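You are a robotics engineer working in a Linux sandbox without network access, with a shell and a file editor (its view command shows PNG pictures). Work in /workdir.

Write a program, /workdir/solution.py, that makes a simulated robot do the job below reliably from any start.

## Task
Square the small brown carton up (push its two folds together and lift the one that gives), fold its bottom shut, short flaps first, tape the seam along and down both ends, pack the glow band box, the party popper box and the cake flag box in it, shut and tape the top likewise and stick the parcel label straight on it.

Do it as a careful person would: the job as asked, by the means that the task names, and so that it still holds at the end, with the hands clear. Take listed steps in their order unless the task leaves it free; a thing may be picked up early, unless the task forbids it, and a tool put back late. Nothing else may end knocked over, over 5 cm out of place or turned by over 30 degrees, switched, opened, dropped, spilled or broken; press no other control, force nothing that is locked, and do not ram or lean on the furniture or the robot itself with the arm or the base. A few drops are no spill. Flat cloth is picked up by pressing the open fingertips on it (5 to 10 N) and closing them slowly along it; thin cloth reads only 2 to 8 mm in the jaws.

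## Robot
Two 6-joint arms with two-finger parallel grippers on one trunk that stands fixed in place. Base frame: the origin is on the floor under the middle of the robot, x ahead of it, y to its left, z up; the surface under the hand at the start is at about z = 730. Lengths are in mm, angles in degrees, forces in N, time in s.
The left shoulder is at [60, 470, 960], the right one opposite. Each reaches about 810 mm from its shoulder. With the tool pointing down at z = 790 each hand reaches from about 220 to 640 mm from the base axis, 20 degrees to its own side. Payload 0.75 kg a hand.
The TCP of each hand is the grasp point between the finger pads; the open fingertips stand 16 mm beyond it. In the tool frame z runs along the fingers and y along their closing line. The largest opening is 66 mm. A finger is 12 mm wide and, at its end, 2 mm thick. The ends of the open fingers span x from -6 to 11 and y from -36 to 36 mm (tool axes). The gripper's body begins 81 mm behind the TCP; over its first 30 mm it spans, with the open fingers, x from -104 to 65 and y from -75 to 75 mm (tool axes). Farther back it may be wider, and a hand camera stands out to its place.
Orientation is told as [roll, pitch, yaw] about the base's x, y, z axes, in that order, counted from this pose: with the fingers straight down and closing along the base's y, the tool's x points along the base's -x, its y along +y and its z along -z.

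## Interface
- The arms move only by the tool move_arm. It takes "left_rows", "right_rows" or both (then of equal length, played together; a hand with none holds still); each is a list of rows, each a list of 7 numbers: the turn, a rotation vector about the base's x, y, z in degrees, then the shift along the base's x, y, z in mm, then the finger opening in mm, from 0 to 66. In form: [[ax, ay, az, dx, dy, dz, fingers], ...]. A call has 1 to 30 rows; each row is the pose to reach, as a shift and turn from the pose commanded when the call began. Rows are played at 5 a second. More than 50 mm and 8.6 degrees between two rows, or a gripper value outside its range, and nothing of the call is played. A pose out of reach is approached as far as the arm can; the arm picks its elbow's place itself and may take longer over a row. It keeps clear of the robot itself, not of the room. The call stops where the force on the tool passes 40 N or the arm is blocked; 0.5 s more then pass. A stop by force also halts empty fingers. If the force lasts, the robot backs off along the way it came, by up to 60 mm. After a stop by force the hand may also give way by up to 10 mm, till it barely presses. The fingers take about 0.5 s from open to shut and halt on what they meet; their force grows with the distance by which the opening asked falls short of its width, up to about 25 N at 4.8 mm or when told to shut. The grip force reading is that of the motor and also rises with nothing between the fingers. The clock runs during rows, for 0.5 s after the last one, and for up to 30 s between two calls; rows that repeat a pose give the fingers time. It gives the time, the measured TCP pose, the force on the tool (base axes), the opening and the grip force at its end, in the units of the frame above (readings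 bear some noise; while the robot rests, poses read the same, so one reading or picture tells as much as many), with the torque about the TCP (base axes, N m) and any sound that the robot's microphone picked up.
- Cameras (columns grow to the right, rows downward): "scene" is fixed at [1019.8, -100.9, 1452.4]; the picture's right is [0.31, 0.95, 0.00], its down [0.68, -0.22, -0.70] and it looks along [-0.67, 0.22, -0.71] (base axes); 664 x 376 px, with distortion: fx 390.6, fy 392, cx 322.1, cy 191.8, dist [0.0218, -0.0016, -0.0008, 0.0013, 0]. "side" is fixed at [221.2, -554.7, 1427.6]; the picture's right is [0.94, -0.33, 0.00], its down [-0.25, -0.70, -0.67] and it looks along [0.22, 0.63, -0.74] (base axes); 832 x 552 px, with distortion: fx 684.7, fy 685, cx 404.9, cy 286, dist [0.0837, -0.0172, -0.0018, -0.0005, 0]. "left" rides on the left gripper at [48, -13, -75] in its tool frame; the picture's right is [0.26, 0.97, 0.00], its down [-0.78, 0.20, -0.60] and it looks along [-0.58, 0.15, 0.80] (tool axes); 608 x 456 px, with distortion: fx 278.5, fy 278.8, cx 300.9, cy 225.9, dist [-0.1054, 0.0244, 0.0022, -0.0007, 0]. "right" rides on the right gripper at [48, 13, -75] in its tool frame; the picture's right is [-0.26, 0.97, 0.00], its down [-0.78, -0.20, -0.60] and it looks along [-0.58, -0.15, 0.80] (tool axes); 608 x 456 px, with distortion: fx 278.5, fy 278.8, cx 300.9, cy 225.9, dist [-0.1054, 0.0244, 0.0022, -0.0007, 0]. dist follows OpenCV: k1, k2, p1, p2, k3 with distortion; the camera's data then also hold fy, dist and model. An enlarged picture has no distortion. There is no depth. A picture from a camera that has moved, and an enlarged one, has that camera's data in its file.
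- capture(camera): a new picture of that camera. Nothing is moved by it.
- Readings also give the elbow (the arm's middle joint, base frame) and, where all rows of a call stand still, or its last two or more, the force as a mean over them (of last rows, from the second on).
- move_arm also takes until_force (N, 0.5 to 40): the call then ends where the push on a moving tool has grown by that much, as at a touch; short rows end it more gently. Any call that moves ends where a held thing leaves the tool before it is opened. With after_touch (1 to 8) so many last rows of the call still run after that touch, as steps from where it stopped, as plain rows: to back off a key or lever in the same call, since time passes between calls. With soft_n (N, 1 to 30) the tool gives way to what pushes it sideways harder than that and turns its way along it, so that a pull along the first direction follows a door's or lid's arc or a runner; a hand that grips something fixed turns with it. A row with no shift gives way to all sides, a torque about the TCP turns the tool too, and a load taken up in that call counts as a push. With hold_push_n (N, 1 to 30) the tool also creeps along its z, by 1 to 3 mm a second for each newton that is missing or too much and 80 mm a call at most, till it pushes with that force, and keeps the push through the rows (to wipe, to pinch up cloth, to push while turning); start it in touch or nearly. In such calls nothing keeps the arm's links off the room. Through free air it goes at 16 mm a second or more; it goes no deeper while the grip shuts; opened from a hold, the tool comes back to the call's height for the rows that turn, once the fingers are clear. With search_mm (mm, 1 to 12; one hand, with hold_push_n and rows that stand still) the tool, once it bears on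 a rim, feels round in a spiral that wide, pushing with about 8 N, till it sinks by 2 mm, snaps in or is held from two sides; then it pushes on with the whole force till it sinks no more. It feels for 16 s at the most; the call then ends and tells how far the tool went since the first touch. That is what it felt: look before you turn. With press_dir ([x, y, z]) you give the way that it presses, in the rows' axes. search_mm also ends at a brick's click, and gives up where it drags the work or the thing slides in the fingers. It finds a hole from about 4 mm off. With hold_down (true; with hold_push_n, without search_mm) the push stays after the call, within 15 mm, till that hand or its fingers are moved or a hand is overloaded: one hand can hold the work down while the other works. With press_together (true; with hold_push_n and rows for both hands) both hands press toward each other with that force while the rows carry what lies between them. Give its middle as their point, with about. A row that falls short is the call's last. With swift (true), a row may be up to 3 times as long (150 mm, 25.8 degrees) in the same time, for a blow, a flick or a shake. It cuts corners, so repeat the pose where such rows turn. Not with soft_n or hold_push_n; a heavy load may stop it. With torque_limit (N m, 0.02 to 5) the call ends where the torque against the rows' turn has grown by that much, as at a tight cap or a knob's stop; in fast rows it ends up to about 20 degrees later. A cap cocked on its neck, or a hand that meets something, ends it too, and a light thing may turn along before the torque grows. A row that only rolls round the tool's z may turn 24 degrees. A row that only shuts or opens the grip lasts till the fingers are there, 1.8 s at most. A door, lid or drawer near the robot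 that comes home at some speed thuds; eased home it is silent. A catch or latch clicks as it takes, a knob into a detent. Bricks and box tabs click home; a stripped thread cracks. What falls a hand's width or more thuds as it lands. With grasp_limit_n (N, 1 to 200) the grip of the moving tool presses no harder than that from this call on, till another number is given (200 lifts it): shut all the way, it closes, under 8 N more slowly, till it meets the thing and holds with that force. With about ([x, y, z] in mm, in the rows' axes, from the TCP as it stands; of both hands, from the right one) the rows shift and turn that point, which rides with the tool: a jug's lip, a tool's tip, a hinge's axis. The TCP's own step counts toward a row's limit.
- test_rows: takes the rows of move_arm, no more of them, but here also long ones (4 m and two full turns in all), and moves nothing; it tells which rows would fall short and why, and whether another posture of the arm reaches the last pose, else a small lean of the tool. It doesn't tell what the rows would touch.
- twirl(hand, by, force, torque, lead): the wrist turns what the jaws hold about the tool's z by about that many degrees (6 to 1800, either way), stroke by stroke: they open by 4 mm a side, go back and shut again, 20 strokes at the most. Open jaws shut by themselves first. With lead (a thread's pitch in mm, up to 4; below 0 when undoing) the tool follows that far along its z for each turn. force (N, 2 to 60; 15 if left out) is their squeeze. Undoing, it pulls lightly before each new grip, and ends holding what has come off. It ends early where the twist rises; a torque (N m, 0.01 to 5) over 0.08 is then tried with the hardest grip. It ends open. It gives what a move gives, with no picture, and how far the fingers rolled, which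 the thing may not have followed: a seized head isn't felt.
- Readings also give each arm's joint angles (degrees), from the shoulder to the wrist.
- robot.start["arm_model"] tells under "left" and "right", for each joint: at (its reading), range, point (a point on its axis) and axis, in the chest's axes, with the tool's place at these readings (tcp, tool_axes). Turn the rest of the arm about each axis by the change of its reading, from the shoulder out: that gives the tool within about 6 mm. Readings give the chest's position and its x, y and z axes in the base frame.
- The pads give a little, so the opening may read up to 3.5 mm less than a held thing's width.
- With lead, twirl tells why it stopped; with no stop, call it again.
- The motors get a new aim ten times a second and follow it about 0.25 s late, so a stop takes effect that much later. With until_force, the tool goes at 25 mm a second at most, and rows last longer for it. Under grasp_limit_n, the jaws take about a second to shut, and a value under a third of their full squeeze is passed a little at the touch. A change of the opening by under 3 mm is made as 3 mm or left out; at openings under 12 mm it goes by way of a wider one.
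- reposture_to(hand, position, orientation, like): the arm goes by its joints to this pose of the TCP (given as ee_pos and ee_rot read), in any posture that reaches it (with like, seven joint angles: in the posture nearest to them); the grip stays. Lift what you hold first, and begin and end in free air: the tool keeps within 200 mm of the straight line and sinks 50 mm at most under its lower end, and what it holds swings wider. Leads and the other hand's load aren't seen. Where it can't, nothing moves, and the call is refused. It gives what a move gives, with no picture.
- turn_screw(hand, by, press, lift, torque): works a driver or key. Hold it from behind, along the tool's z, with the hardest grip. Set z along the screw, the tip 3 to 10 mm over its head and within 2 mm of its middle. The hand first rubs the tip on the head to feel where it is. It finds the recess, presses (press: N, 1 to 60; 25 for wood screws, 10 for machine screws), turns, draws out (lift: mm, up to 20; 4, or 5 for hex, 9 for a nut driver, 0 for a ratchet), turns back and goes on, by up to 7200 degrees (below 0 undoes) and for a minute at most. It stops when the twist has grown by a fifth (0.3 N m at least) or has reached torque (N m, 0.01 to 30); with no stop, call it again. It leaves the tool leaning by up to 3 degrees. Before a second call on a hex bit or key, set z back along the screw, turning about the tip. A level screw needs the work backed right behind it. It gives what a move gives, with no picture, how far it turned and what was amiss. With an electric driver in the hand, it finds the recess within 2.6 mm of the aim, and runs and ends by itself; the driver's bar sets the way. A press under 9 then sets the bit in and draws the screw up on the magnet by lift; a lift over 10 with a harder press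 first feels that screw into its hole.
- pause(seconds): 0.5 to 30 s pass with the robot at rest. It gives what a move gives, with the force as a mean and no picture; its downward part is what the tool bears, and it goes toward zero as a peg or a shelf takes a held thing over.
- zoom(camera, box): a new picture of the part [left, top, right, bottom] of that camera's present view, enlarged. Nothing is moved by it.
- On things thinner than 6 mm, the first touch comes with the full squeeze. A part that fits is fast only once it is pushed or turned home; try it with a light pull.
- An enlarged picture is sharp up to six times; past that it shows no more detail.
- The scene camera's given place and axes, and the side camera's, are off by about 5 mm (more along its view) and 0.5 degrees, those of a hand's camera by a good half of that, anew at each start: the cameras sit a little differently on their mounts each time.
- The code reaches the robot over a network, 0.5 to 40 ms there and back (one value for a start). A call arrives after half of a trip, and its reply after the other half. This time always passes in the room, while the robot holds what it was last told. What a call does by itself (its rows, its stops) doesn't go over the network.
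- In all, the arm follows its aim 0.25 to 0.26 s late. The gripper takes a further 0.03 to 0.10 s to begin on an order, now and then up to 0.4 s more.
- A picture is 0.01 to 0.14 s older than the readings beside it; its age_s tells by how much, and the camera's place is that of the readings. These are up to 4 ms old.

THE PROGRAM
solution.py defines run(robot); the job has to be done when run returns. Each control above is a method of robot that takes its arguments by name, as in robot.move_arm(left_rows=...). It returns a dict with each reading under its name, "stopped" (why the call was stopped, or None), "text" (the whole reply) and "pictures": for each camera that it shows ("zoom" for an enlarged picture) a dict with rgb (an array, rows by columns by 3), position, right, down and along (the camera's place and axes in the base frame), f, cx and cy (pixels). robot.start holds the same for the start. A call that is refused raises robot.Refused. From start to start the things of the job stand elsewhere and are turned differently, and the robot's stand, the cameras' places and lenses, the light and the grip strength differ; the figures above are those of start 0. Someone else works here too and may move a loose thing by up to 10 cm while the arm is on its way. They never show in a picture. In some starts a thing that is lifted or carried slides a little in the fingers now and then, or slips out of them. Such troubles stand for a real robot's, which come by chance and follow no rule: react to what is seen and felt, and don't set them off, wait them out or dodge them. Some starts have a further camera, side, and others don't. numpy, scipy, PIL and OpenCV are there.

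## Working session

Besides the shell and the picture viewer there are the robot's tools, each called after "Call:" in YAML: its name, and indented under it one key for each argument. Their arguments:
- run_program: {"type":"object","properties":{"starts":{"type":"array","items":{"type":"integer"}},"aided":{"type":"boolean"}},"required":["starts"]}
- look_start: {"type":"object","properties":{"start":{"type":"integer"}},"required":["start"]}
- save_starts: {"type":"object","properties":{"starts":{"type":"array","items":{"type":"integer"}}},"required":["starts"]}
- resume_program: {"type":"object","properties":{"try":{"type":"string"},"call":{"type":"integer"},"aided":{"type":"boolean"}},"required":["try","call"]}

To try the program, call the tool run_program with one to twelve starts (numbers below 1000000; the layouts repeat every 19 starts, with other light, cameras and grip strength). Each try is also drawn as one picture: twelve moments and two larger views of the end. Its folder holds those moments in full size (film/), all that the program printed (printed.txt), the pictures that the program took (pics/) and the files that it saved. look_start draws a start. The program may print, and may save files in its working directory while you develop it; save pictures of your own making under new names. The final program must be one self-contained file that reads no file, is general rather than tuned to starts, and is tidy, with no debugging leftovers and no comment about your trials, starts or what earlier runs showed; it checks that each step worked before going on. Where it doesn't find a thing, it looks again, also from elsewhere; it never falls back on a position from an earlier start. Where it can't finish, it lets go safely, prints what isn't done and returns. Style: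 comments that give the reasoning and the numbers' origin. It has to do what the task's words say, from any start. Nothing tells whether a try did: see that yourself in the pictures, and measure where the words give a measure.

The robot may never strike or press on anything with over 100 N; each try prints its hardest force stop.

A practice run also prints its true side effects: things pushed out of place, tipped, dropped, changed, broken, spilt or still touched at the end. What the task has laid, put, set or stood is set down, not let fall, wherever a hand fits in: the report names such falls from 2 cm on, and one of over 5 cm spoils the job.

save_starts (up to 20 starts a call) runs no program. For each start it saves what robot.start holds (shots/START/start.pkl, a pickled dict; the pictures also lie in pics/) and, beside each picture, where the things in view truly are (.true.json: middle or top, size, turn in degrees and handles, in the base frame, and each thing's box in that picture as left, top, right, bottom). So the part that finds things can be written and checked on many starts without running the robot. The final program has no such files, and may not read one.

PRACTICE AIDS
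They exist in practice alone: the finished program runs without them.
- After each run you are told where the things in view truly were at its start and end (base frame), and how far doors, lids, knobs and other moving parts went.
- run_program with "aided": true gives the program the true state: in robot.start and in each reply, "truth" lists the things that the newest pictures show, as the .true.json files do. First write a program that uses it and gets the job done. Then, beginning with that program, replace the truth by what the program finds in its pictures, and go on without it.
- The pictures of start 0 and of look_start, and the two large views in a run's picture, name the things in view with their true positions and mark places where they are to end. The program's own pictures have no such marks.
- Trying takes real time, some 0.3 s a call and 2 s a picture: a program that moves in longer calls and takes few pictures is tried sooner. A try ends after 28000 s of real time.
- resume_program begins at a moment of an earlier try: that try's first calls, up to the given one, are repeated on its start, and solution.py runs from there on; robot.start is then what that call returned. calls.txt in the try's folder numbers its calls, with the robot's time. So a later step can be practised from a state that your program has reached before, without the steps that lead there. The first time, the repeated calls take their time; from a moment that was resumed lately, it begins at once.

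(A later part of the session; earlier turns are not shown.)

```bash
cd /workdir; cat w/room.py; cat w/dev2.py
```

```text
# ---------------------------------------------------------------- shapes

class Block:
    """A box: its middle, axes and size."""

    def __init__(self, centre, R, size):
        self.centre, self.R, self.half = vec(*centre), R, vec(*size) / 2

    @property
    def yaw(self):
        return atan2(self.R[1, 0], self.R[0, 0])

    def at(self, point):
        return self.centre + self.R @ vec(*point)

    def part(self, centre, size):
        return Block(self.at(centre), self.R, size)

    def moved(self, shift, R):
        thing = copy.copy(self)
        thing.centre, thing.R = self.centre + shift, R @ self.R
        return thing

    def blocks(self):
        return [self]


class Feeder(Block):
    """The label feeder; its x runs from the label's free edge into it."""

    def __init__(self, centre, R):
        super().__init__(centre, R, (118, 120, 75))

    def label(self):
        return self.part((-26, 0, 37.7), (114, 76, .2))

    def blocks(self):
        return [self, self.label()]


class Gun(Block):
    """The tape gun; its x runs from the handle to the nose and its z along the roll's axis."""

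    ROLL, ROLLER, WEIGHT = (38, 8.5, 0), (141.5, -50.5, 0), (35, -5, 0)

    def __init__(self, centre, R):
        super().__init__(centre, R, (307, 125, 58))

    def blocks(self):
        return [self.part((69, 0, 0), (170, 125, 58)), self.part((-88, -17, 0), (132, 22, 32))]

    def balls(self):
        parts = lattice(range(-140, -20, 20), [-17], [0], 15) + lattice([141.5], [-50.5], (-17, 0, 17), 13)
        parts += [(38 + 36 * cos(a), 8.5 + 36 * sin(a), z, 18) for a in range(0, 360, 30) for z in (-10, 10)]
        parts += lattice([131], [-28], (-17, 0, 17), 10) + [(110, -40, -20, 12), (80, -35, -20, 12)]
        return moved(np.array(parts, float), self.centre, self.R)


class HeldGun(Gun):
    """The gun between the pads. Its weight swings it about the closing line till its tail meets the gripper."""

    STOP = 48.5

    @classmethod
    def hanging(cls, angle, pry=0., along=63., across=8.):
        """The gun in the tool's axes: swung by an angle, pried against the pads, and slid between them."""
        R = Ry(-angle) @ Rx(180) @ Rz(pry)
        return cls(R @ vec(along, 16.5, across), R)

    @property
    def hang(self):
        return atan2(self.R[2, 0], self.R[0, 0])


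class Carton:
    """The carton as twelve plates. Its long walls run along u, which points left; v points away from the robot.

    shear is the angle between its walls (2 when flat), upper holds the angles of the left, far, right and near
    flap of the end that is up (or that faces the robot while it lies), and lower is that of the other end's flaps."""

    def __init__(self, place, az, lying=False, shear=90., upper=(0, 0, 0, 0), lower=0., taped=False):
        self.place, self.az, self.lying = vec(*place[:2]), az, lying
        self.shear, self.upper, self.lower, self.taped = shear, vec(*upper), lower, taped
        self.u, self.v = heading(az), heading(az - 90)
        self.c = vec(*self.place, TABLE + (3.5 + 75 * sin(shear) if lying else 52 if lower else 126))

    def but(self, **changes):
        names = 'place', 'az', 'lying', 'shear', 'upper', 'lower', 'taped'
        return Carton(**{**{name: getattr(self, name) for name in names}, **changes})

    @property
    def centre(self):
        return self.c

    def moved(self, shift, R):
        return self.but(place=self.place + shift[:2], az=self.az + rotvec(R)[2])

    def blocks(self):
        """Inside it measures 220 x 150 x 101; the card is 3.5 thick and the flaps are 76 long."""
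        R, x, y = Rz(self.az - 90) @ Ry(-90 * self.lying), 75 * sin(self.shear), 75 * cos(self.shear)
        corners = np.array([(-x, 110 + y, 0), (x, 110 - y, 0), (x, -110 - y, 0), (-x, y - 110, 0)]) @ R.T
        up, plates = R[:, 2], []
        for k, (a, b) in enumerate(zip(corners, np.roll(corners, -1, 0))):
            along, length, hinge = unit(b - a), norm(b - a), (46.2, 50.3)[k % 2]
            out = np.cross(up, along)
            middle = self.c + (a + b) / 2 + 1.75 * out
            plates.append(Block(middle, np.column_stack([along, out, up]), (length, 3.5, 101)))
            for end, angle in ((up, self.upper[k]), (-up, self.lower)):
                reach = cos(angle) * end - sin(angle) * out
                axes = np.column_stack([along, np.cross(reach, along), reach])
                plates.append(Block(middle + hinge * end + 38 * reach, axes, (length - 4, 3.5, 76)))
        return plates


def lattice(xs, ys, zs, radius):
    return [(x, y, z, radius) for x in xs for y in ys for z in zs]


# The gripper's body as balls in the tool's axes: rail, both cameras with their brackets, wrist.
BODY = np.array(lattice((-13, 13), np.linspace(-61, 61, 7), [-84], 16) + lattice((-66, -88), (-7, 7), (-101, -119), 16)
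                + lattice([60], (-10, 10), [-95], 12) + [(38, 0, -95, 14), (-40, 0, -115, 14)]
                + lattice([0], [0], (-120, -150, -180, -200), 36), float)
FINGER = np.array([ball for z, wide, thick in ((12, 3, 3), (0, 6, 4), (-15, 9, 6), (-32, 12, 9), (-52, 16, 10))
                   for ball in lattice((1 - wide, 1 + wide), [thick], [z], thick)], float)


def moved(balls, p, R):
    return np.c_[p + balls[:, :3] @ R.T, balls[:, 3]]


def arm_balls(h, q, opening=None, load=None):
    """An arm as balls (x, y, z, radius); without an opening the fingers are left out."""
    elbow, wrist, p, R = links(h, q)
    hand = [BODY] + [(FINGER + vec(0, opening / 2, 0, 0)) * vec(1, s, 1, 1) for s in (-1, 1) if opening is not None]
    hand = np.vstack(hand if load is None else hand + [load])
    return np.vstack([moved(hand, p, R), np.c_[np.linspace(elbow, wrist, 9), np.full(9, 38)]])


def gaps(balls, blocks):
    """For each block its distance from the nearest ball."""
    balls = balls.reshape(-1, 4)
    beyond = np.array([np.abs((balls[:, :3] - b.centre) @ b.R) - b.half for b in blocks])
    return (np.linalg.norm(np.maximum(beyond, 0), axis=2) + np.minimum(beyond.max(2), 0) - balls[:, 3]).min(1)


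def apart(a, b):
    return float((cdist(a[:, :3], b[:, :3]) - a[:, 3:] - b[:, 3]).min())


def comfort(h, q):
    """The room left in the joints, in mm or thereabouts. With the wrist over 585 from the shoulder, the
    elbow's friction alone reads as a force of 40 N and stops the arm."""
    return -200. if q is None else min(3 * (margin(q) - 5), 585 - norm(links(h, q)[1] - shoulder(h)), 2 * (abs(q[4]) - 8))


class Traveller(Arms):
    """Arms that find their way between the things of the room."""

    # A high posture on the arm's own side, where the wrist can bend over.
    HUB = vec(20, 0, 115, 0, 30, 0)

    def __init__(self, robot):
        super().__init__(robot)
        self.room = {'table': [Block((500, 0, TABLE - 50), np.eye(3), (1000, 2000, 100))],
                     'stand': [Block((28, 0, 800), np.eye(3), (300, 1240, 66))],
                     'back of the bench': [Block((800, 0, 860), np.eye(3), (300, 600, 280))]}

    def blocks(self, *without):
        return [block for name, blocks in self.room.items() if name not in without for block in blocks]

    def balls(self, h, q):
        return arm_balls(h, q, self.grip[h] if self.load[h] is not None else 66, self.load[h])

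    def ease(self, way, flipped=(), without=('table', 'carton'), blocks=None, fingers=True):
        """The least room that the stops of a way leave, toward things, each other and the joints' limits."""
        least, blocks = 99., self.blocks(*without) if blocks is None else blocks
        for stop in way:
            bodies = []
            for h, (p, R, opening, *_) in stop.items():
                q = solve(h, p, R, h in flipped)
                least = min(least, comfort(h, q))
                if q is not None:
                    bodies.append(arm_balls(h, q, opening if fingers else None))
            if bodies:
                least = min(least, gaps(np.vstack(bodies), blocks).min(), apart(*bodies) if len(bodies) > 1 else 99)
        return least

    def route(self, h, goal, other, pace):
        """Joint postures from here to the goal that keep 20 mm off all things, or as far off as the ends do."""
        start, blocks = self.aim[h], self.blocks()
        ends = [self.balls(h, q) for q in (start, goal)]
        wanted = np.minimum(gaps(np.array(ends), blocks), 20) - 1.5
        wanted_other = min(20, *(apart(end, other) for end in ends)) - 1.5

        def raised(q, by):
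            p, R = forward(h, q)
            return inverse(h, p + by, R, q)

        def detours():
            yield []
            hub = np.r_[self.HUB[:3], (start[3:] + goal[3:]) / 2]
            for by in (50 * Z, 110 * Z, 110 * Z - 60 * SIGN[h] * Y, 180 * Z - 60 * SIGN[h] * Y):
                first, last = raised(start, by), raised(goal, by)
                yield from ([first], [last], [first, last], [first, hub, last])
            chance = np.random.default_rng(0)
            for _ in range(150):
                yield [q + chance.normal(0, 1, 6) * vec(12, 12, 15, 15, 8, 20) for q in (start, (start + goal) / 2, goal)]

        for stations in detours():
            if all(margin(q) > 5 and q[4] * goal[4] > 0 and comfort(h, q) > 0 for q in stations):
                path = [start]
                for q in stations + [goal]:
                    path += list(np.linspace(path[-1], q, int(np.abs(q - path[-1]).max() / pace) + 2)[1:])
                fine = np.array([self.balls(h, (a + b) / 2) for a, b in zip(path, path[1:])] + [self.balls(h, q) for q in path])
                if (gaps(fine, blocks) > wanted).all() and apart(fine.reshape(-1, 4), other) > wanted_other:
        return None

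    def travel(self, goals, openings=None):
        """Bring one arm or both to joint postures."""
        bent = [h for h in goals if goals[h][4] * self.aim[h][4] < 0]
        if bent:
            hubs = {h: np.r_[self.HUB[:3], goals[h][3], 30 * np.sign(self.aim[h][4]), goals[h][5]] for h in bent}
            self.travel(hubs)
            for h in bent:
                self.jump(h, hubs[h] * vec(1, 1, 1, 1, -1, 1))
        for tries_left in (2, 1, 0):
            try:
                return self.play(self.journey(goals, {**self.grip, **(openings or {})}))
            except Stopped:
                if not tries_left:
                    raise

    def journey(self, goals, openings):
        pace = 7 if all(self.load[h] is None for h in goals) else 5
        for order in itertools.permutations(goals):
            at, paths = dict(self.aim), {}
            for h in order:
                paths[h] = self.route(h, goals[h], self.balls(OTHER[h], at[OTHER[h]]), pace)
                at[h] = goals[h]
            if all(path is not None for path in paths.values()):
                break
        else:
            raise Trouble('there is no free way for the arms')
        for h in goals:
            self.trim[h] = np.zeros(6)
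        lengths = [len(paths[h]) for h in order]
        for delay in (0, lengths[0] // 2, lengths[0]):
            rows = [{h: paths[h][np.clip(k - delay * n, 0, lengths[n] - 1)] for n, h in enumerate(order)}
                    for k in range(1, max(lengths[0], lengths[-1] + delay) + 1)]
            if len(order) == 1 or all(apart(*(self.balls(h, q) for h, q in row.items())) > 20 for row in rows):
                break
        return [{h: (q, openings[h] if 2 * k >= len(rows) else self.grip[h], np.zeros(6)) for h, q in row.items()}
                for k, row in enumerate(rows, 1)]

    def approach(self, stop, flipped=()):
        """Travel to a stop of a way."""
        goals = {h: solve(h, *stop[h][:2], h in flipped) for h in stop}
        for h, q in goals.items():
            if q is None or margin(q - self.offset[h]) < 2:
                raise Trouble(f'the {h} arm does not reach {np.round(stop[h][0])}')
        self.travel(goals, {h: stop[h][2] for h in stop})


# ================= development harness (not part of the final program)
import pickle, os, sys, time, copy, traceback
_log=open('log.txt','w') if os.getcwd().startswith('/workdir/runs') else sys.stdout
def log(*a): _log.write(' '.join(str(x) for x in a)+'\n'); _log.flush()
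def F(v,n=0): return str(np.round(np.asarray(v,float),n).tolist()).replace('.0,',',').replace('.0]',']').replace(', ',',')
class Spy:
    def __init__(s,robot): s.robot=robot; s.Refused=robot.Refused; s.start=robot.start; s.n=0; s.tr={}; s.fresh={}; s.shots=0; s.t0=time.time(); s.take(robot.start)
    def take(s,r):
        s.new={t['name'].replace('small brown ',''):t for t in r.get('truth',[])}
        for k,t in s.new.items():
            o=s.tr.get(k)
            if o and 'carton' not in k and P.__dict__.get('step',0)<13 and 'size' in t and norm(vec(*t['centre'])-o['centre'])>25 and not any(v is not None for v in P.load.values()): log(f'#{s.n}   moved',k,o['centre'],t['centre'],t['yaw'])
        s.tr.update(s.new)
    def __getattr__(s,name):
        def call(**a):
            r=getattr(s.robot,name)(**a); s.n+=1; s.take(r)
            if name in('capture','zoom'): s.shots+=1; return r
            if r['stopped']: log(f'#{s.n} STOPPED',r['stopped'][:90])
            f=sys._getframe(1)
            while f and f.f_code.co_name in('call','play','move','go','shift','<lambda>'): f=f.f_back
            s.where=f'{f.f_code.co_name}:{f.f_lineno}'
            return r
        return call
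FITS=[]; TRACE=open('trace.txt','w') if _log is not sys.stdout else open(os.devnull,'w')
_play=Arms.play
def play(self,rows,**k):
    n=len(self.heard); before=dict(self.sent),{h:self.reading(h) for h in HANDS}
    try:
        _play(self,rows,**k)
        for h in rows[0]: LAGS.append(dict(h=h,where=S.where,step=P.step,sent=self.sent[h],read=self.reading(h),sense=self.sense[h],aim=self.aim[h],trim=self.trim[h],push=self.push[h],load=self.load[h] is not None,sent0=before[0][h],read0=before[1][h],rows=np.array([r[h][0] for r in rows[-4:]]),n=len(rows)))
    finally:
        L=self.last; TRACE.write(f"#{S.n} {S.where} "+' '.join(f"{h[0]} p={F(self.pose(h)[0])} e={F(self.error(h),1)} F={F(L[h+'_contact_force'])} w={L[h+'_width']}" for h in rows[0])+' '+' '.join(self.heard[n:])+'\n'); TRACE.flush()
Arms.play=play
_picture=Watcher.picture
def picture(self,h):
    v=_picture(self,h); v.truth=S.new; v.index=S.shots; v.call=S.n; v.state=dict(step=P.step,tool={k:self.pose(k) for k in HANDS},width={k:self.width(k) for k in HANDS},room=copy.copy(self.room)); SHOTS.append(v); return v
Watcher.picture=picture; SHOTS=[]
def bare(v):
    d=dict(v.__dict__); d.pop('rgb'); d['free']=cv2.imencode('.png',d['free'])[1]; return {k:x for k,x in d.items() if not k.startswith('_')}
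def plain(o):
    if isinstance(o,(Block,Carton,Rig)): return ('obj',type(o).__name__,plain(o.__dict__))
    if isinstance(o,dict): return {k:plain(v) for k,v in o.items()}
    if isinstance(o,(list,tuple)): return type(o)(plain(v) for v in o)
    return o
def live(o):
    if isinstance(o,tuple) and len(o)==3 and isinstance(o[0],str) and o[0]=='obj': x=object.__new__(globals()[o[1]]); x.__dict__.update(live(o[2])); return x
    if isinstance(o,dict): return {k:live(v) for k,v in o.items()}
    if isinstance(o,(list,tuple)): return type(o)(live(v) for v in o)
    return o
def true_thing(name,T):
    t=T.get({'tape gun':'red tape gun'}.get(name,name))
    if not t: return None
    if name=='tape gun': return Gun(t['centre'],Rz(t['yaw']))
    if name=='label feeder':
        return Feeder(vec(*t['centre'][:2],776.5),Rz(t['yaw']+90))
    return Block(t['centre'],Rz(t['yaw']),t['size'])
def true_carton(T,guess):
    t=T.get('carton')
    if not t: return None
    az=guess.az+wrap(t['yaw']-guess.az,180); c=vec(*t['centre']); u,v=heading(az),heading(az-90)
    a=[T[k]['now'] for k in('carton right wall','carton left wall') if k in T]+[180-T[k]['now'] for k in('carton back wall',) if k in T]; a=a[0] if a else guess.shear
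    if t['tilt']<45 or t['tilt']>135:
        lower=guess.lower; g=guess.but(lying=True,az=az,shear=a if not lower else 90.,place=c-(75*cos(a)*u if not lower else 0))
    else:
        s=np.sign((guess.c-c)@v); e=1 if s>0 else -1; own=heading(t['yaw']+180)
        g=guess.but(lying=False,az=az,place=c+s*(1.75+75*sin(a))*v-75*cos(a)*own,shear=a if (own@u)*s>0 else 180-a)
    up=list(guess.upper); ends='top' if guess.lower else 'bottom'
    for k,f in T.items():
        if k.endswith(ends+' flap') and not g.lying:
            d=vec(*f['centre'])-g.c; short='left' in k or 'right' in k
            up[(0 if d@u>0 else 2) if short else (1 if d@v>0 else 3)]=f['now']
    return g.but(upper=up)
HPRY=10.3
def true_held(T,pose):
    t=T.get('red tape gun')
    if not t: return None
    p,R=pose; c=(t['centre']-p)@R; d=(vec(*t['centre'])-t['handles'][0])@R
    return HeldGun(c,Ry(-atan2(d[2],d[0]))@Rx(180)@Rz(-atan2(d[1],np.hypot(d[0],d[2]))-HPRY))
def merged(views):
    T={}
    for v in views: T.update(v.truth)
    return T
def tell(o):
    if o is None: return 'None'
    if isinstance(o,Carton): return f"{F(o.place,1)} az {o.az:.1f} sh {o.shear:.0f} {F(o.upper)}"
    if isinstance(o,HeldGun): return f"{F(o.centre,1)} hang {o.hang:.1f} pry {-np.degrees(np.arcsin(o.R[1,0])):.1f}"
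    return f"{F(o.centre,1)} yaw {o.yaw:.1f}"
REAL={k:globals().get(k) for k in('find_things','fit_carton','fit_thing','stays','fit_held_gun')}
USE=set(REAL); _strangers=strangers
def strangers(views,things): return DRY_OTHERS if DRY else _strangers(views,things)
DRY_OTHERS=[]
def record(kind,views,guess,true,*args,name=''):
    FITS.append(plain(dict(kind=kind,name=name,views=[v.index for v in views],guess=guess,true=true,step=P.step,call=S.n,pose=P.pose('right'))))
    got=None
    if REAL[kind] and not DRY:
        t=time.time(); got=REAL[kind](*args); t=time.time()-t
    if DRY: log(f'#{S.n} {name or kind[4:]}',tell(guess))
    else:
        W=got if kind!='fit_held_gun' or not got else HeldGun(args[1][0]+args[1][1]@got.centre,args[1][1]@got.R)
        log(f'#{S.n} {name or kind[4:]} v{views[-1].index}',tell(got),f'r{rating(name or ("carton" if kind=="fit_carton" else "tape gun"),views,W):.2f}' if got else '','| true',tell(true),f'{t:.0f}s' if t>2 else '')
    return got if kind in USE and not DRY else true
def fit_carton(views,guess): return record('fit_carton',views,guess,guess if DRY else true_carton(merged(views[-2:]),guess),views,guess)
def fit_thing(name,views,guess,boards): return record('fit_thing',views,guess,guess if DRY else true_thing(name,merged(views[-1:])),name,views,guess,boards,name=name)
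def fit_held_gun(views,pose): return record('fit_held_gun',views,P.held_gun,P.held_gun if DRY else true_held(merged(views),pose),views,pose)
def stays(name,views,thing):
    T=merged(views); t=true_carton(T,thing) if name=='carton' else true_thing(name,T)
    FITS.append(plain(dict(kind='stays',name=name,views=[v.index for v in views],guess=thing,true=t,step=P.step,call=S.n)))
    if DRY: return True
    got=REAL['stays'](name,views,thing); off=norm(t.centre-thing.centre) if t else 0
    if not got or off>12: log(f'#{S.n} stays',name,got,f'true off {off:.0f}',f'r{rating(name,views,slide(views,COLOURS[name],thing,9,3)):.2f}')
    return got
_he=height_error
def height_error(views):
    if DRY: return 0.
    e=_he(views); log('   height error',e); return e
_tape=tape_along
def tape_along(views,carton):
    if DRY: return np.ones(15,bool)
    t=_tape(views,carton); log('   tape',''.join('.#'[int(x)] for x in t)); return t
def find_things(views):
    T=S.tr; out={k:true_thing(k,T) for k in(*BOXES,'tape gun','label feeder','order board','tape gun board')}
    out['carton']=true_carton(T,Carton((400,0),90.,True,2.)); g=out['glow band box']
    if out['tape gun'] is None: out['tape gun']=Gun(vec(*g.at((59.5,-120,0))[:2],768),g.R)
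    if out['tape gun board'] is None: out['tape gun board']=Block(vec(*g.at((60.5,-90,0))[:2],734.5),g.R,(350,240,9))
    g=out['party popper box']
    if out['label feeder'] is None: out['label feeder']=Feeder(vec(*g.at((0,141,0))[:2],776.5),g.R@Rz(90))
    if out['order board'] is None: out['order board']=Block(vec(*g.at((0,40,0))[:2],734.5),g.R,(160,340,9))
    FITS.append(plain(dict(kind='find_things',views=[v.index for v in views],true=out)))
    pass
    if REAL['find_things'] and not DRY:
        got=REAL['find_things'](views)
        log('  ',*[f'{k[:6]}:'+(F((got[k].centre-out[k].centre)[:2]) if k in got else 'MISSING') for k in out])
        if 'find_things' in USE: return got
    return out
Carton.taped=False
def print(*a):
    e=sys.exc_info()[1]
    if DRY and e: raise e
    log('TROUBLE',f'#{S.n}',*a,*([[f'{f.name}:{f.lineno}' for f in traceback.extract_tb(e.__traceback__)][1:]] if e else []))
    if not DRY: dump()
_inside,_label=lies_inside,fit_label
def lies_inside(name,views,carton):
    if DRY: return True
    r=_inside(name,views,carton); log('   inside',r); return r
def fit_label(views,guess,reach):
    if DRY: return guess if reach>9 else None
    r=_label(views,guess,reach); t=[x for k,x in merged(views).items() if 'label' in k and 'feeder' not in k]
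    log('   label',tell(r),'guess',tell(guess),r and f"r{support(views,('white',),*outline(r)).mean():.2f}",[(x['centre'],x['yaw'],x.get('tilt')) for x in t]); return r
DRY=False; RESUME=None; UNTIL=99; STATES={}
KEYS={}; LAGS=[]
def dump(): pickle.dump(KEYS,open('keys.pkl','wb')); pickle.dump(dict(lags=LAGS,states=STATES,fits=FITS,shots=plain([bare(v) for v in SHOTS])),open('state.pkl','wb'))
def run(robot):
    global P,S
    P=Packer.__new__(Packer); P.load={}; S=Spy(robot); S.where=''; Packer.__init__(P,S); first=0
    if robot.start['clock']>1:
        import glob
        key=lambda r:np.r_[r['left_joint angles'],r['right_joint angles']]
        for f in sorted(glob.glob('/workdir/runs/*/keys.pkl'))[::-1]:
            c=[(np.abs(q-key(robot.start)).max()+abs(t-robot.start['clock'])/20,k) for k,(t,q) in pickle.load(open(f,'rb')).items()]
            if min(c)[0]<1.5 and os.path.dirname(f)!=os.getcwd() and (not RESUME or any(r in f for r in RESUME)): break
        else: log('no state'); return
        d=pickle.load(open(f.replace('keys','state'),'rb'))['states']; first=min(c)[1]; log('resumed',f,first,round(min(c)[0],2))
        S.n,S.tr,state=d[first]; P.__dict__.update(live(state)); STAND[:]=state.get('STAND',0); STATES.update({k:v for k,v in d.items() if k<first})
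        KEYS.update({k:v for k,v in pickle.load(open(f,'rb')).items() if k<first})
    try:
        for k,(name,step) in list(enumerate(P.steps()))[first:UNTIL]:
            P.step=k; P.STAND=STAND.copy(); STATES[k]=copy.deepcopy((S.n,S.tr,plain({a:b for a,b in P.__dict__.items() if a not in('robot','last','put_back')})))
            KEYS[k]=(P.last['clock'],np.r_[P.last['left_joint angles'],P.last['right_joint angles']])
            log(f'== {k} {name} at call {S.n}, {time.time()-S.t0:.0f}s')
            if not P.attempt(name,step): P.let_go(); raise Trouble('gave up')
            if not DRY: dump()
        STATES[k+1]=copy.deepcopy((S.n,S.tr,plain({a:b for a,b in P.__dict__.items() if a not in('robot','last','put_back')})))
        KEYS[k+1]=(P.last['clock'],np.r_[P.last['left_joint angles'],P.last['right_joint angles']])
        log(f'== done at call {S.n}, {time.time()-S.t0:.0f}s')
    except Exception as e: log('FAILED',f'#{S.n}',repr(e),[f'{f.name}:{f.lineno}' for f in traceback.extract_tb(e.__traceback__)][1:]) if not isinstance(e,Stopped) else log('FAILED',f'#{S.n}',[f'{f.name}:{f.lineno}' for f in traceback.extract_tb(e.__traceback__)][1:])
    if not DRY: dump()
```

```bash
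cd /workdir; cat w/eye.py
```

```text
# ---------------------------------------------------------------- cameras

# Outline of the open fingers in the left hand camera's picture; the right one is its mirror image.
FINGERS = [[(0, 148), (218, 131), (224, 170), (88, 456), (0, 456)],
           [(376, 200), (395, 178), (608, 278), (608, 456), (410, 456)]]


def rotation(M):
    """The rotation nearest to a matrix of rounded numbers."""
    U, _, V = np.linalg.svd(M)
    return U @ V


class View:
    """A picture with its camera: place p, axes R (right, down, along) and lens."""

    def __init__(self, name, picture, readings):
        self.name, self.rgb, self.readings = name, picture['rgb'], readings
        self.p = np.array(picture['position'], float)
        self.R = rotation(np.column_stack([picture[axis] for axis in ('right', 'down', 'along')]))
        self.focal = vec(picture['f'], picture.get('fy', picture['f']))
        self.centre = vec(picture['cx'], picture['cy'])
        self.dist = np.array(picture.get('dist', np.zeros(5)), float)
        self.free = np.ones(self.rgb.shape[:2], np.uint8)
        if name in HANDS:
            for outline in FINGERS:
                cv2.fillPoly(self.free, [np.int32([(x if name == 'left' else 604 - x, y) for x, y in outline])], 0)
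            self.free[148:, -5:] = 0

    def bend(self, flat):
        """Lens distortion, as in OpenCV."""
        k1, k2, p1, p2, k3 = self.dist
        x, y = flat[..., 0], flat[..., 1]
        r = x * x + y * y
        radial = 1 + r * (k1 + r * (k2 + r * k3))
        return np.stack([x * radial + 2 * p1 * x * y + p2 * (r + 2 * x * x),
                         y * radial + p1 * (r + 2 * y * y) + 2 * p2 * x * y], -1)

    def project(self, points):
        """Pixels of points; those behind the camera land far outside the picture."""
        local = (points - self.p) @ self.R
        flat = np.clip(local[..., :2] / np.maximum(local[..., 2:], 1e-3), -2.5, 2.5)
        return self.bend(flat) * self.focal + self.centre

    def flatten(self, pixels):
        """Pixels as points of the ideal picture plane at distance 1."""
        flat = bent = (np.asarray(pixels, float) - self.centre) / self.focal
        for _ in range(12):
            flat = flat + bent - self.bend(flat)
        return flat

    def rays(self, pixels):
        flat = self.flatten(pixels)
        return np.concatenate([flat, np.ones_like(flat[..., :1])], -1) @ self.R.T

    def hide(self, balls):
        """Leave out what lies behind these balls (x, y, z, radius)."""
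        for pixel, local, radius in zip(self.project(balls[:, :3]), (balls[:, :3] - self.p) @ self.R, balls[:, 3] + 6):
            if local[2] > radius and norm(local) < 2.2 * local[2]:
                cv2.circle(self.free, np.int32(pixel), int(self.focal[0] * radius * norm(local) / local[2] ** 2) + 1, 0, -1)

    def on_level(self, pixels, z):
        rays = self.rays(pixels)
        return self.p + rays * ((z - self.p[2]) / rays[..., 2:])


class Rig:
    """Where the hand cameras truly are: joint offsets (6), mount shift (3) and mount turn (3) for each arm."""

    # Expected size of these errors: the readings lie 2 to 6 degrees off, mostly at the wrist,
    # and a hand camera about 3 mm and 0.3 degrees.
    SPREAD = vec(.5, .5, .7, 2, 2, 2, 1.8, 1.8, 1.8, .2, .2, .2)
    # What such a model leaves unexplained in a single picture (mm, degrees).
    SLACK = vec(.6, .6, .6, .08, .08, .08)

    def __init__(self, views):
        self.mount, self.error = {}, {h: np.zeros(12) for h in HANDS}
        for view in views:
            p, R = forward(view.name, view.readings[view.name])
            self.mount[view.name] = (view.p - p) @ R, R.T @ view.R

    def camera(self, h, reading, error):
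        p, R = forward(h, reading + error[:6])
        return p + R @ (self.mount[h][0] + error[6:9]), R @ turn(error[9:]) @ self.mount[h][1]

    def place(self, view):
        view.p, view.R = self.camera(view.name, view.readings[view.name], self.error[view.name])
        return view

    def misfit(self, view, error):
        p, R = self.camera(view.name, view.readings[view.name], error)
        return np.r_[view.p - p, rotvec(view.R @ R.T)] / self.SLACK

    def fit(self, views):
        """Bundle adjustment on features of the room. Returns the number of sightings that agree, per hand."""
        point, shot, flat = feature_tracks(views)
        count, focal = len(views), views[0].focal[0]
        for round_, blur in enumerate([30, 20, 20, 10, 10, 5, 5, 3, 3, 2, 1.5, 1, 1, .7, .7, .7]):
            p, R = np.array([v.p for v in views])[shot], np.array([v.R for v in views])[shot]
            if round_ in (0, 2, 4, 6):
                points = triangulate(point, p, np.einsum('nij,nj->ni', R, np.c_[flat, np.ones(len(flat))]))
            arm = points[point] - p
            local = np.einsum('nji,nj->ni', R, arm)
            ahead = local[:, 2] > 60
            depth = np.where(ahead, local[:, 2], 1e3)[:, None]
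            miss = (local[:, :2] / depth - flat) * focal
            size = np.linalg.norm(miss, axis=1)
            weight = (ahead / np.hypot(1, size / blur) / max(.5, blur / 2))[:, None]
            by_local = np.concatenate([np.tile(np.eye(2), (len(flat), 1, 1)), -(local[:, :2] / depth)[:, :, None]], 2)
            by_point = np.einsum('nij,nkj->nik', by_local * (focal * weight / depth)[:, :, None], R)
            by_camera = np.concatenate([-by_point, np.radians(np.cross(by_point, arm[:, None]))], 2)
            A, B, miss = blocks(by_camera, shot, count), blocks(by_point, point, len(points)), (miss * weight).ravel()

            # The points are eliminated (Schur complement); cameras and arm errors remain.
            own = np.zeros((len(points), 3, 3))
            np.add.at(own, point, np.einsum('nij,nik->njk', by_point, by_point))
            own += np.eye(3) * (1e-3 * (round_ < 6) * np.trace(own, axis1=1, axis2=2)[:, None, None] + 1e-6)
            loose, both = blocks(np.linalg.inv(own), np.arange(len(points)), len(points)), A.T @ B
            ties, tied = self.ties(views)
            normal, slope = ties.T @ ties, ties.T @ tied
            normal[:6 * count, :6 * count] += (A.T @ A - both @ loose @ both.T).toarray()
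            slope[:6 * count] += A.T @ miss - both @ (loose @ (B.T @ miss))
            step = -np.linalg.solve(normal, slope)
            points -= (loose @ (B.T @ miss + both.T @ step[:6 * count])).reshape(-1, 3)
            for view, move in zip(views, step[:6 * count].reshape(-1, 6)):
                view.p, view.R = view.p + move[:3], turn(move[3:]) @ view.R
            for h, change in zip(HANDS, step[6 * count:].reshape(2, 12)):
                self.error[h] = self.error[h] + change
        names = np.array([v.name for v in views])[shot]
        return {h: int((ahead & (size < 1) & (names == h)).sum()) for h in HANDS}

    def ties(self, views):
        """Linearised residuals that tie each camera to its arm, and the arm errors to zero."""
        n = 6 * len(views)
        ties, tied = np.zeros((n + 24, n + 24)), np.zeros(n + 24)
        for k, view in enumerate(views):
            rows, first, error = slice(6 * k, 6 * k + 6), n + 12 * HANDS.index(view.name), self.error[view.name]
            tied[rows] = self.misfit(view, error)
            ties[rows, rows] = np.diag(1 / self.SLACK)
            ties[rows, first:first + 12] = np.transpose([self.misfit(view, error + d) - tied[rows] for d in np.eye(12) * .01]) / .01
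        ties[n:, n:] = np.diag(1 / np.tile(self.SPREAD, 2))
        tied[n:] = ties[n:, n:] @ np.concatenate([self.error[h] for h in HANDS])
        return ties, tied


def blocks(values, columns, count):
    """A sparse matrix with one of the given blocks in each block row."""
    rows, width = values.shape[1:]
    return sparse.bsr_matrix((values, columns, np.arange(len(values) + 1)), (rows * len(values), width * count)).tocsr()


def triangulate(point, origins, rays):
    """Where the rays of each point meet; parallel rays give a point across the room."""
    rays = rays / np.linalg.norm(rays, axis=1, keepdims=True)
    across = np.eye(3) - rays[:, :, None] * rays[:, None]
    A, b = np.zeros((point.max() + 1, 3, 3)), np.zeros((point.max() + 1, 3))
    np.add.at(A, point, across + 3e-4 * np.eye(3))
    np.add.at(b, point, np.einsum('nij,nj->ni', across, origins) + 3e-4 * (origins + 2500 * rays))
    return np.linalg.solve(A, b[:, :, None])[:, :, 0]


def feature_tracks(views):
    """SIFT features seen in three pictures or more: for each sighting its track, picture and ideal place."""
    sift, flats, looks = cv2.SIFT_create(1800, contrastThreshold=.012, enable_precise_upscale=True), [], []
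    for view in views:
        keys, look = sift.detectAndCompute(cv2.cvtColor(view.rgb, cv2.COLOR_RGB2GRAY), view.free)
        flats.append(view.flatten([key.pt for key in keys]))
        looks.append(np.sqrt(look / (look.sum(1, keepdims=True) + 1e-6)))
    first, pairs = np.cumsum([0] + [len(f) for f in flats]), []
    for i in range(len(views)):
        for j in range(i):
            apart = 1 - looks[i] @ looks[j].T
            each, mate = np.arange(len(apart)), apart.argmin(1)
            best, mutual = apart[each, mate], apart.argmin(0)[mate] == each
            apart[each, mate] = 9
            clear = np.flatnonzero(mutual & (best < .62 * apart.min(1)))
            if len(clear) >= 14:
                agree = cv2.findEssentialMat(flats[i][clear], flats[j][mate[clear]], np.eye(3), cv2.RANSAC, .999, 1 / 280)[1]
                if agree is not None and agree.sum() >= 12:
                    pairs += [(first[i] + k, first[j] + mate[k]) for k in clear[agree.ravel() > 0]]
    if not pairs:
        raise Trouble('the hand cameras show nothing to calibrate on')
    graph = sparse.coo_matrix((np.ones(len(pairs)), tuple(np.transpose(pairs))), (first[-1], first[-1]))
    track, shot = connected_components(graph, directed=False)[1], np.repeat(np.arange(len(views)), np.diff(first))
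    sightings = np.bincount(track)
    pictures = np.bincount(np.unique(track * len(views) + shot) // len(views))
    good = ((sightings >= 3) & (pictures == sightings))[track]
    return np.unique(track[good], return_inverse=True)[1], shot[good], np.concatenate(flats)[good]
```

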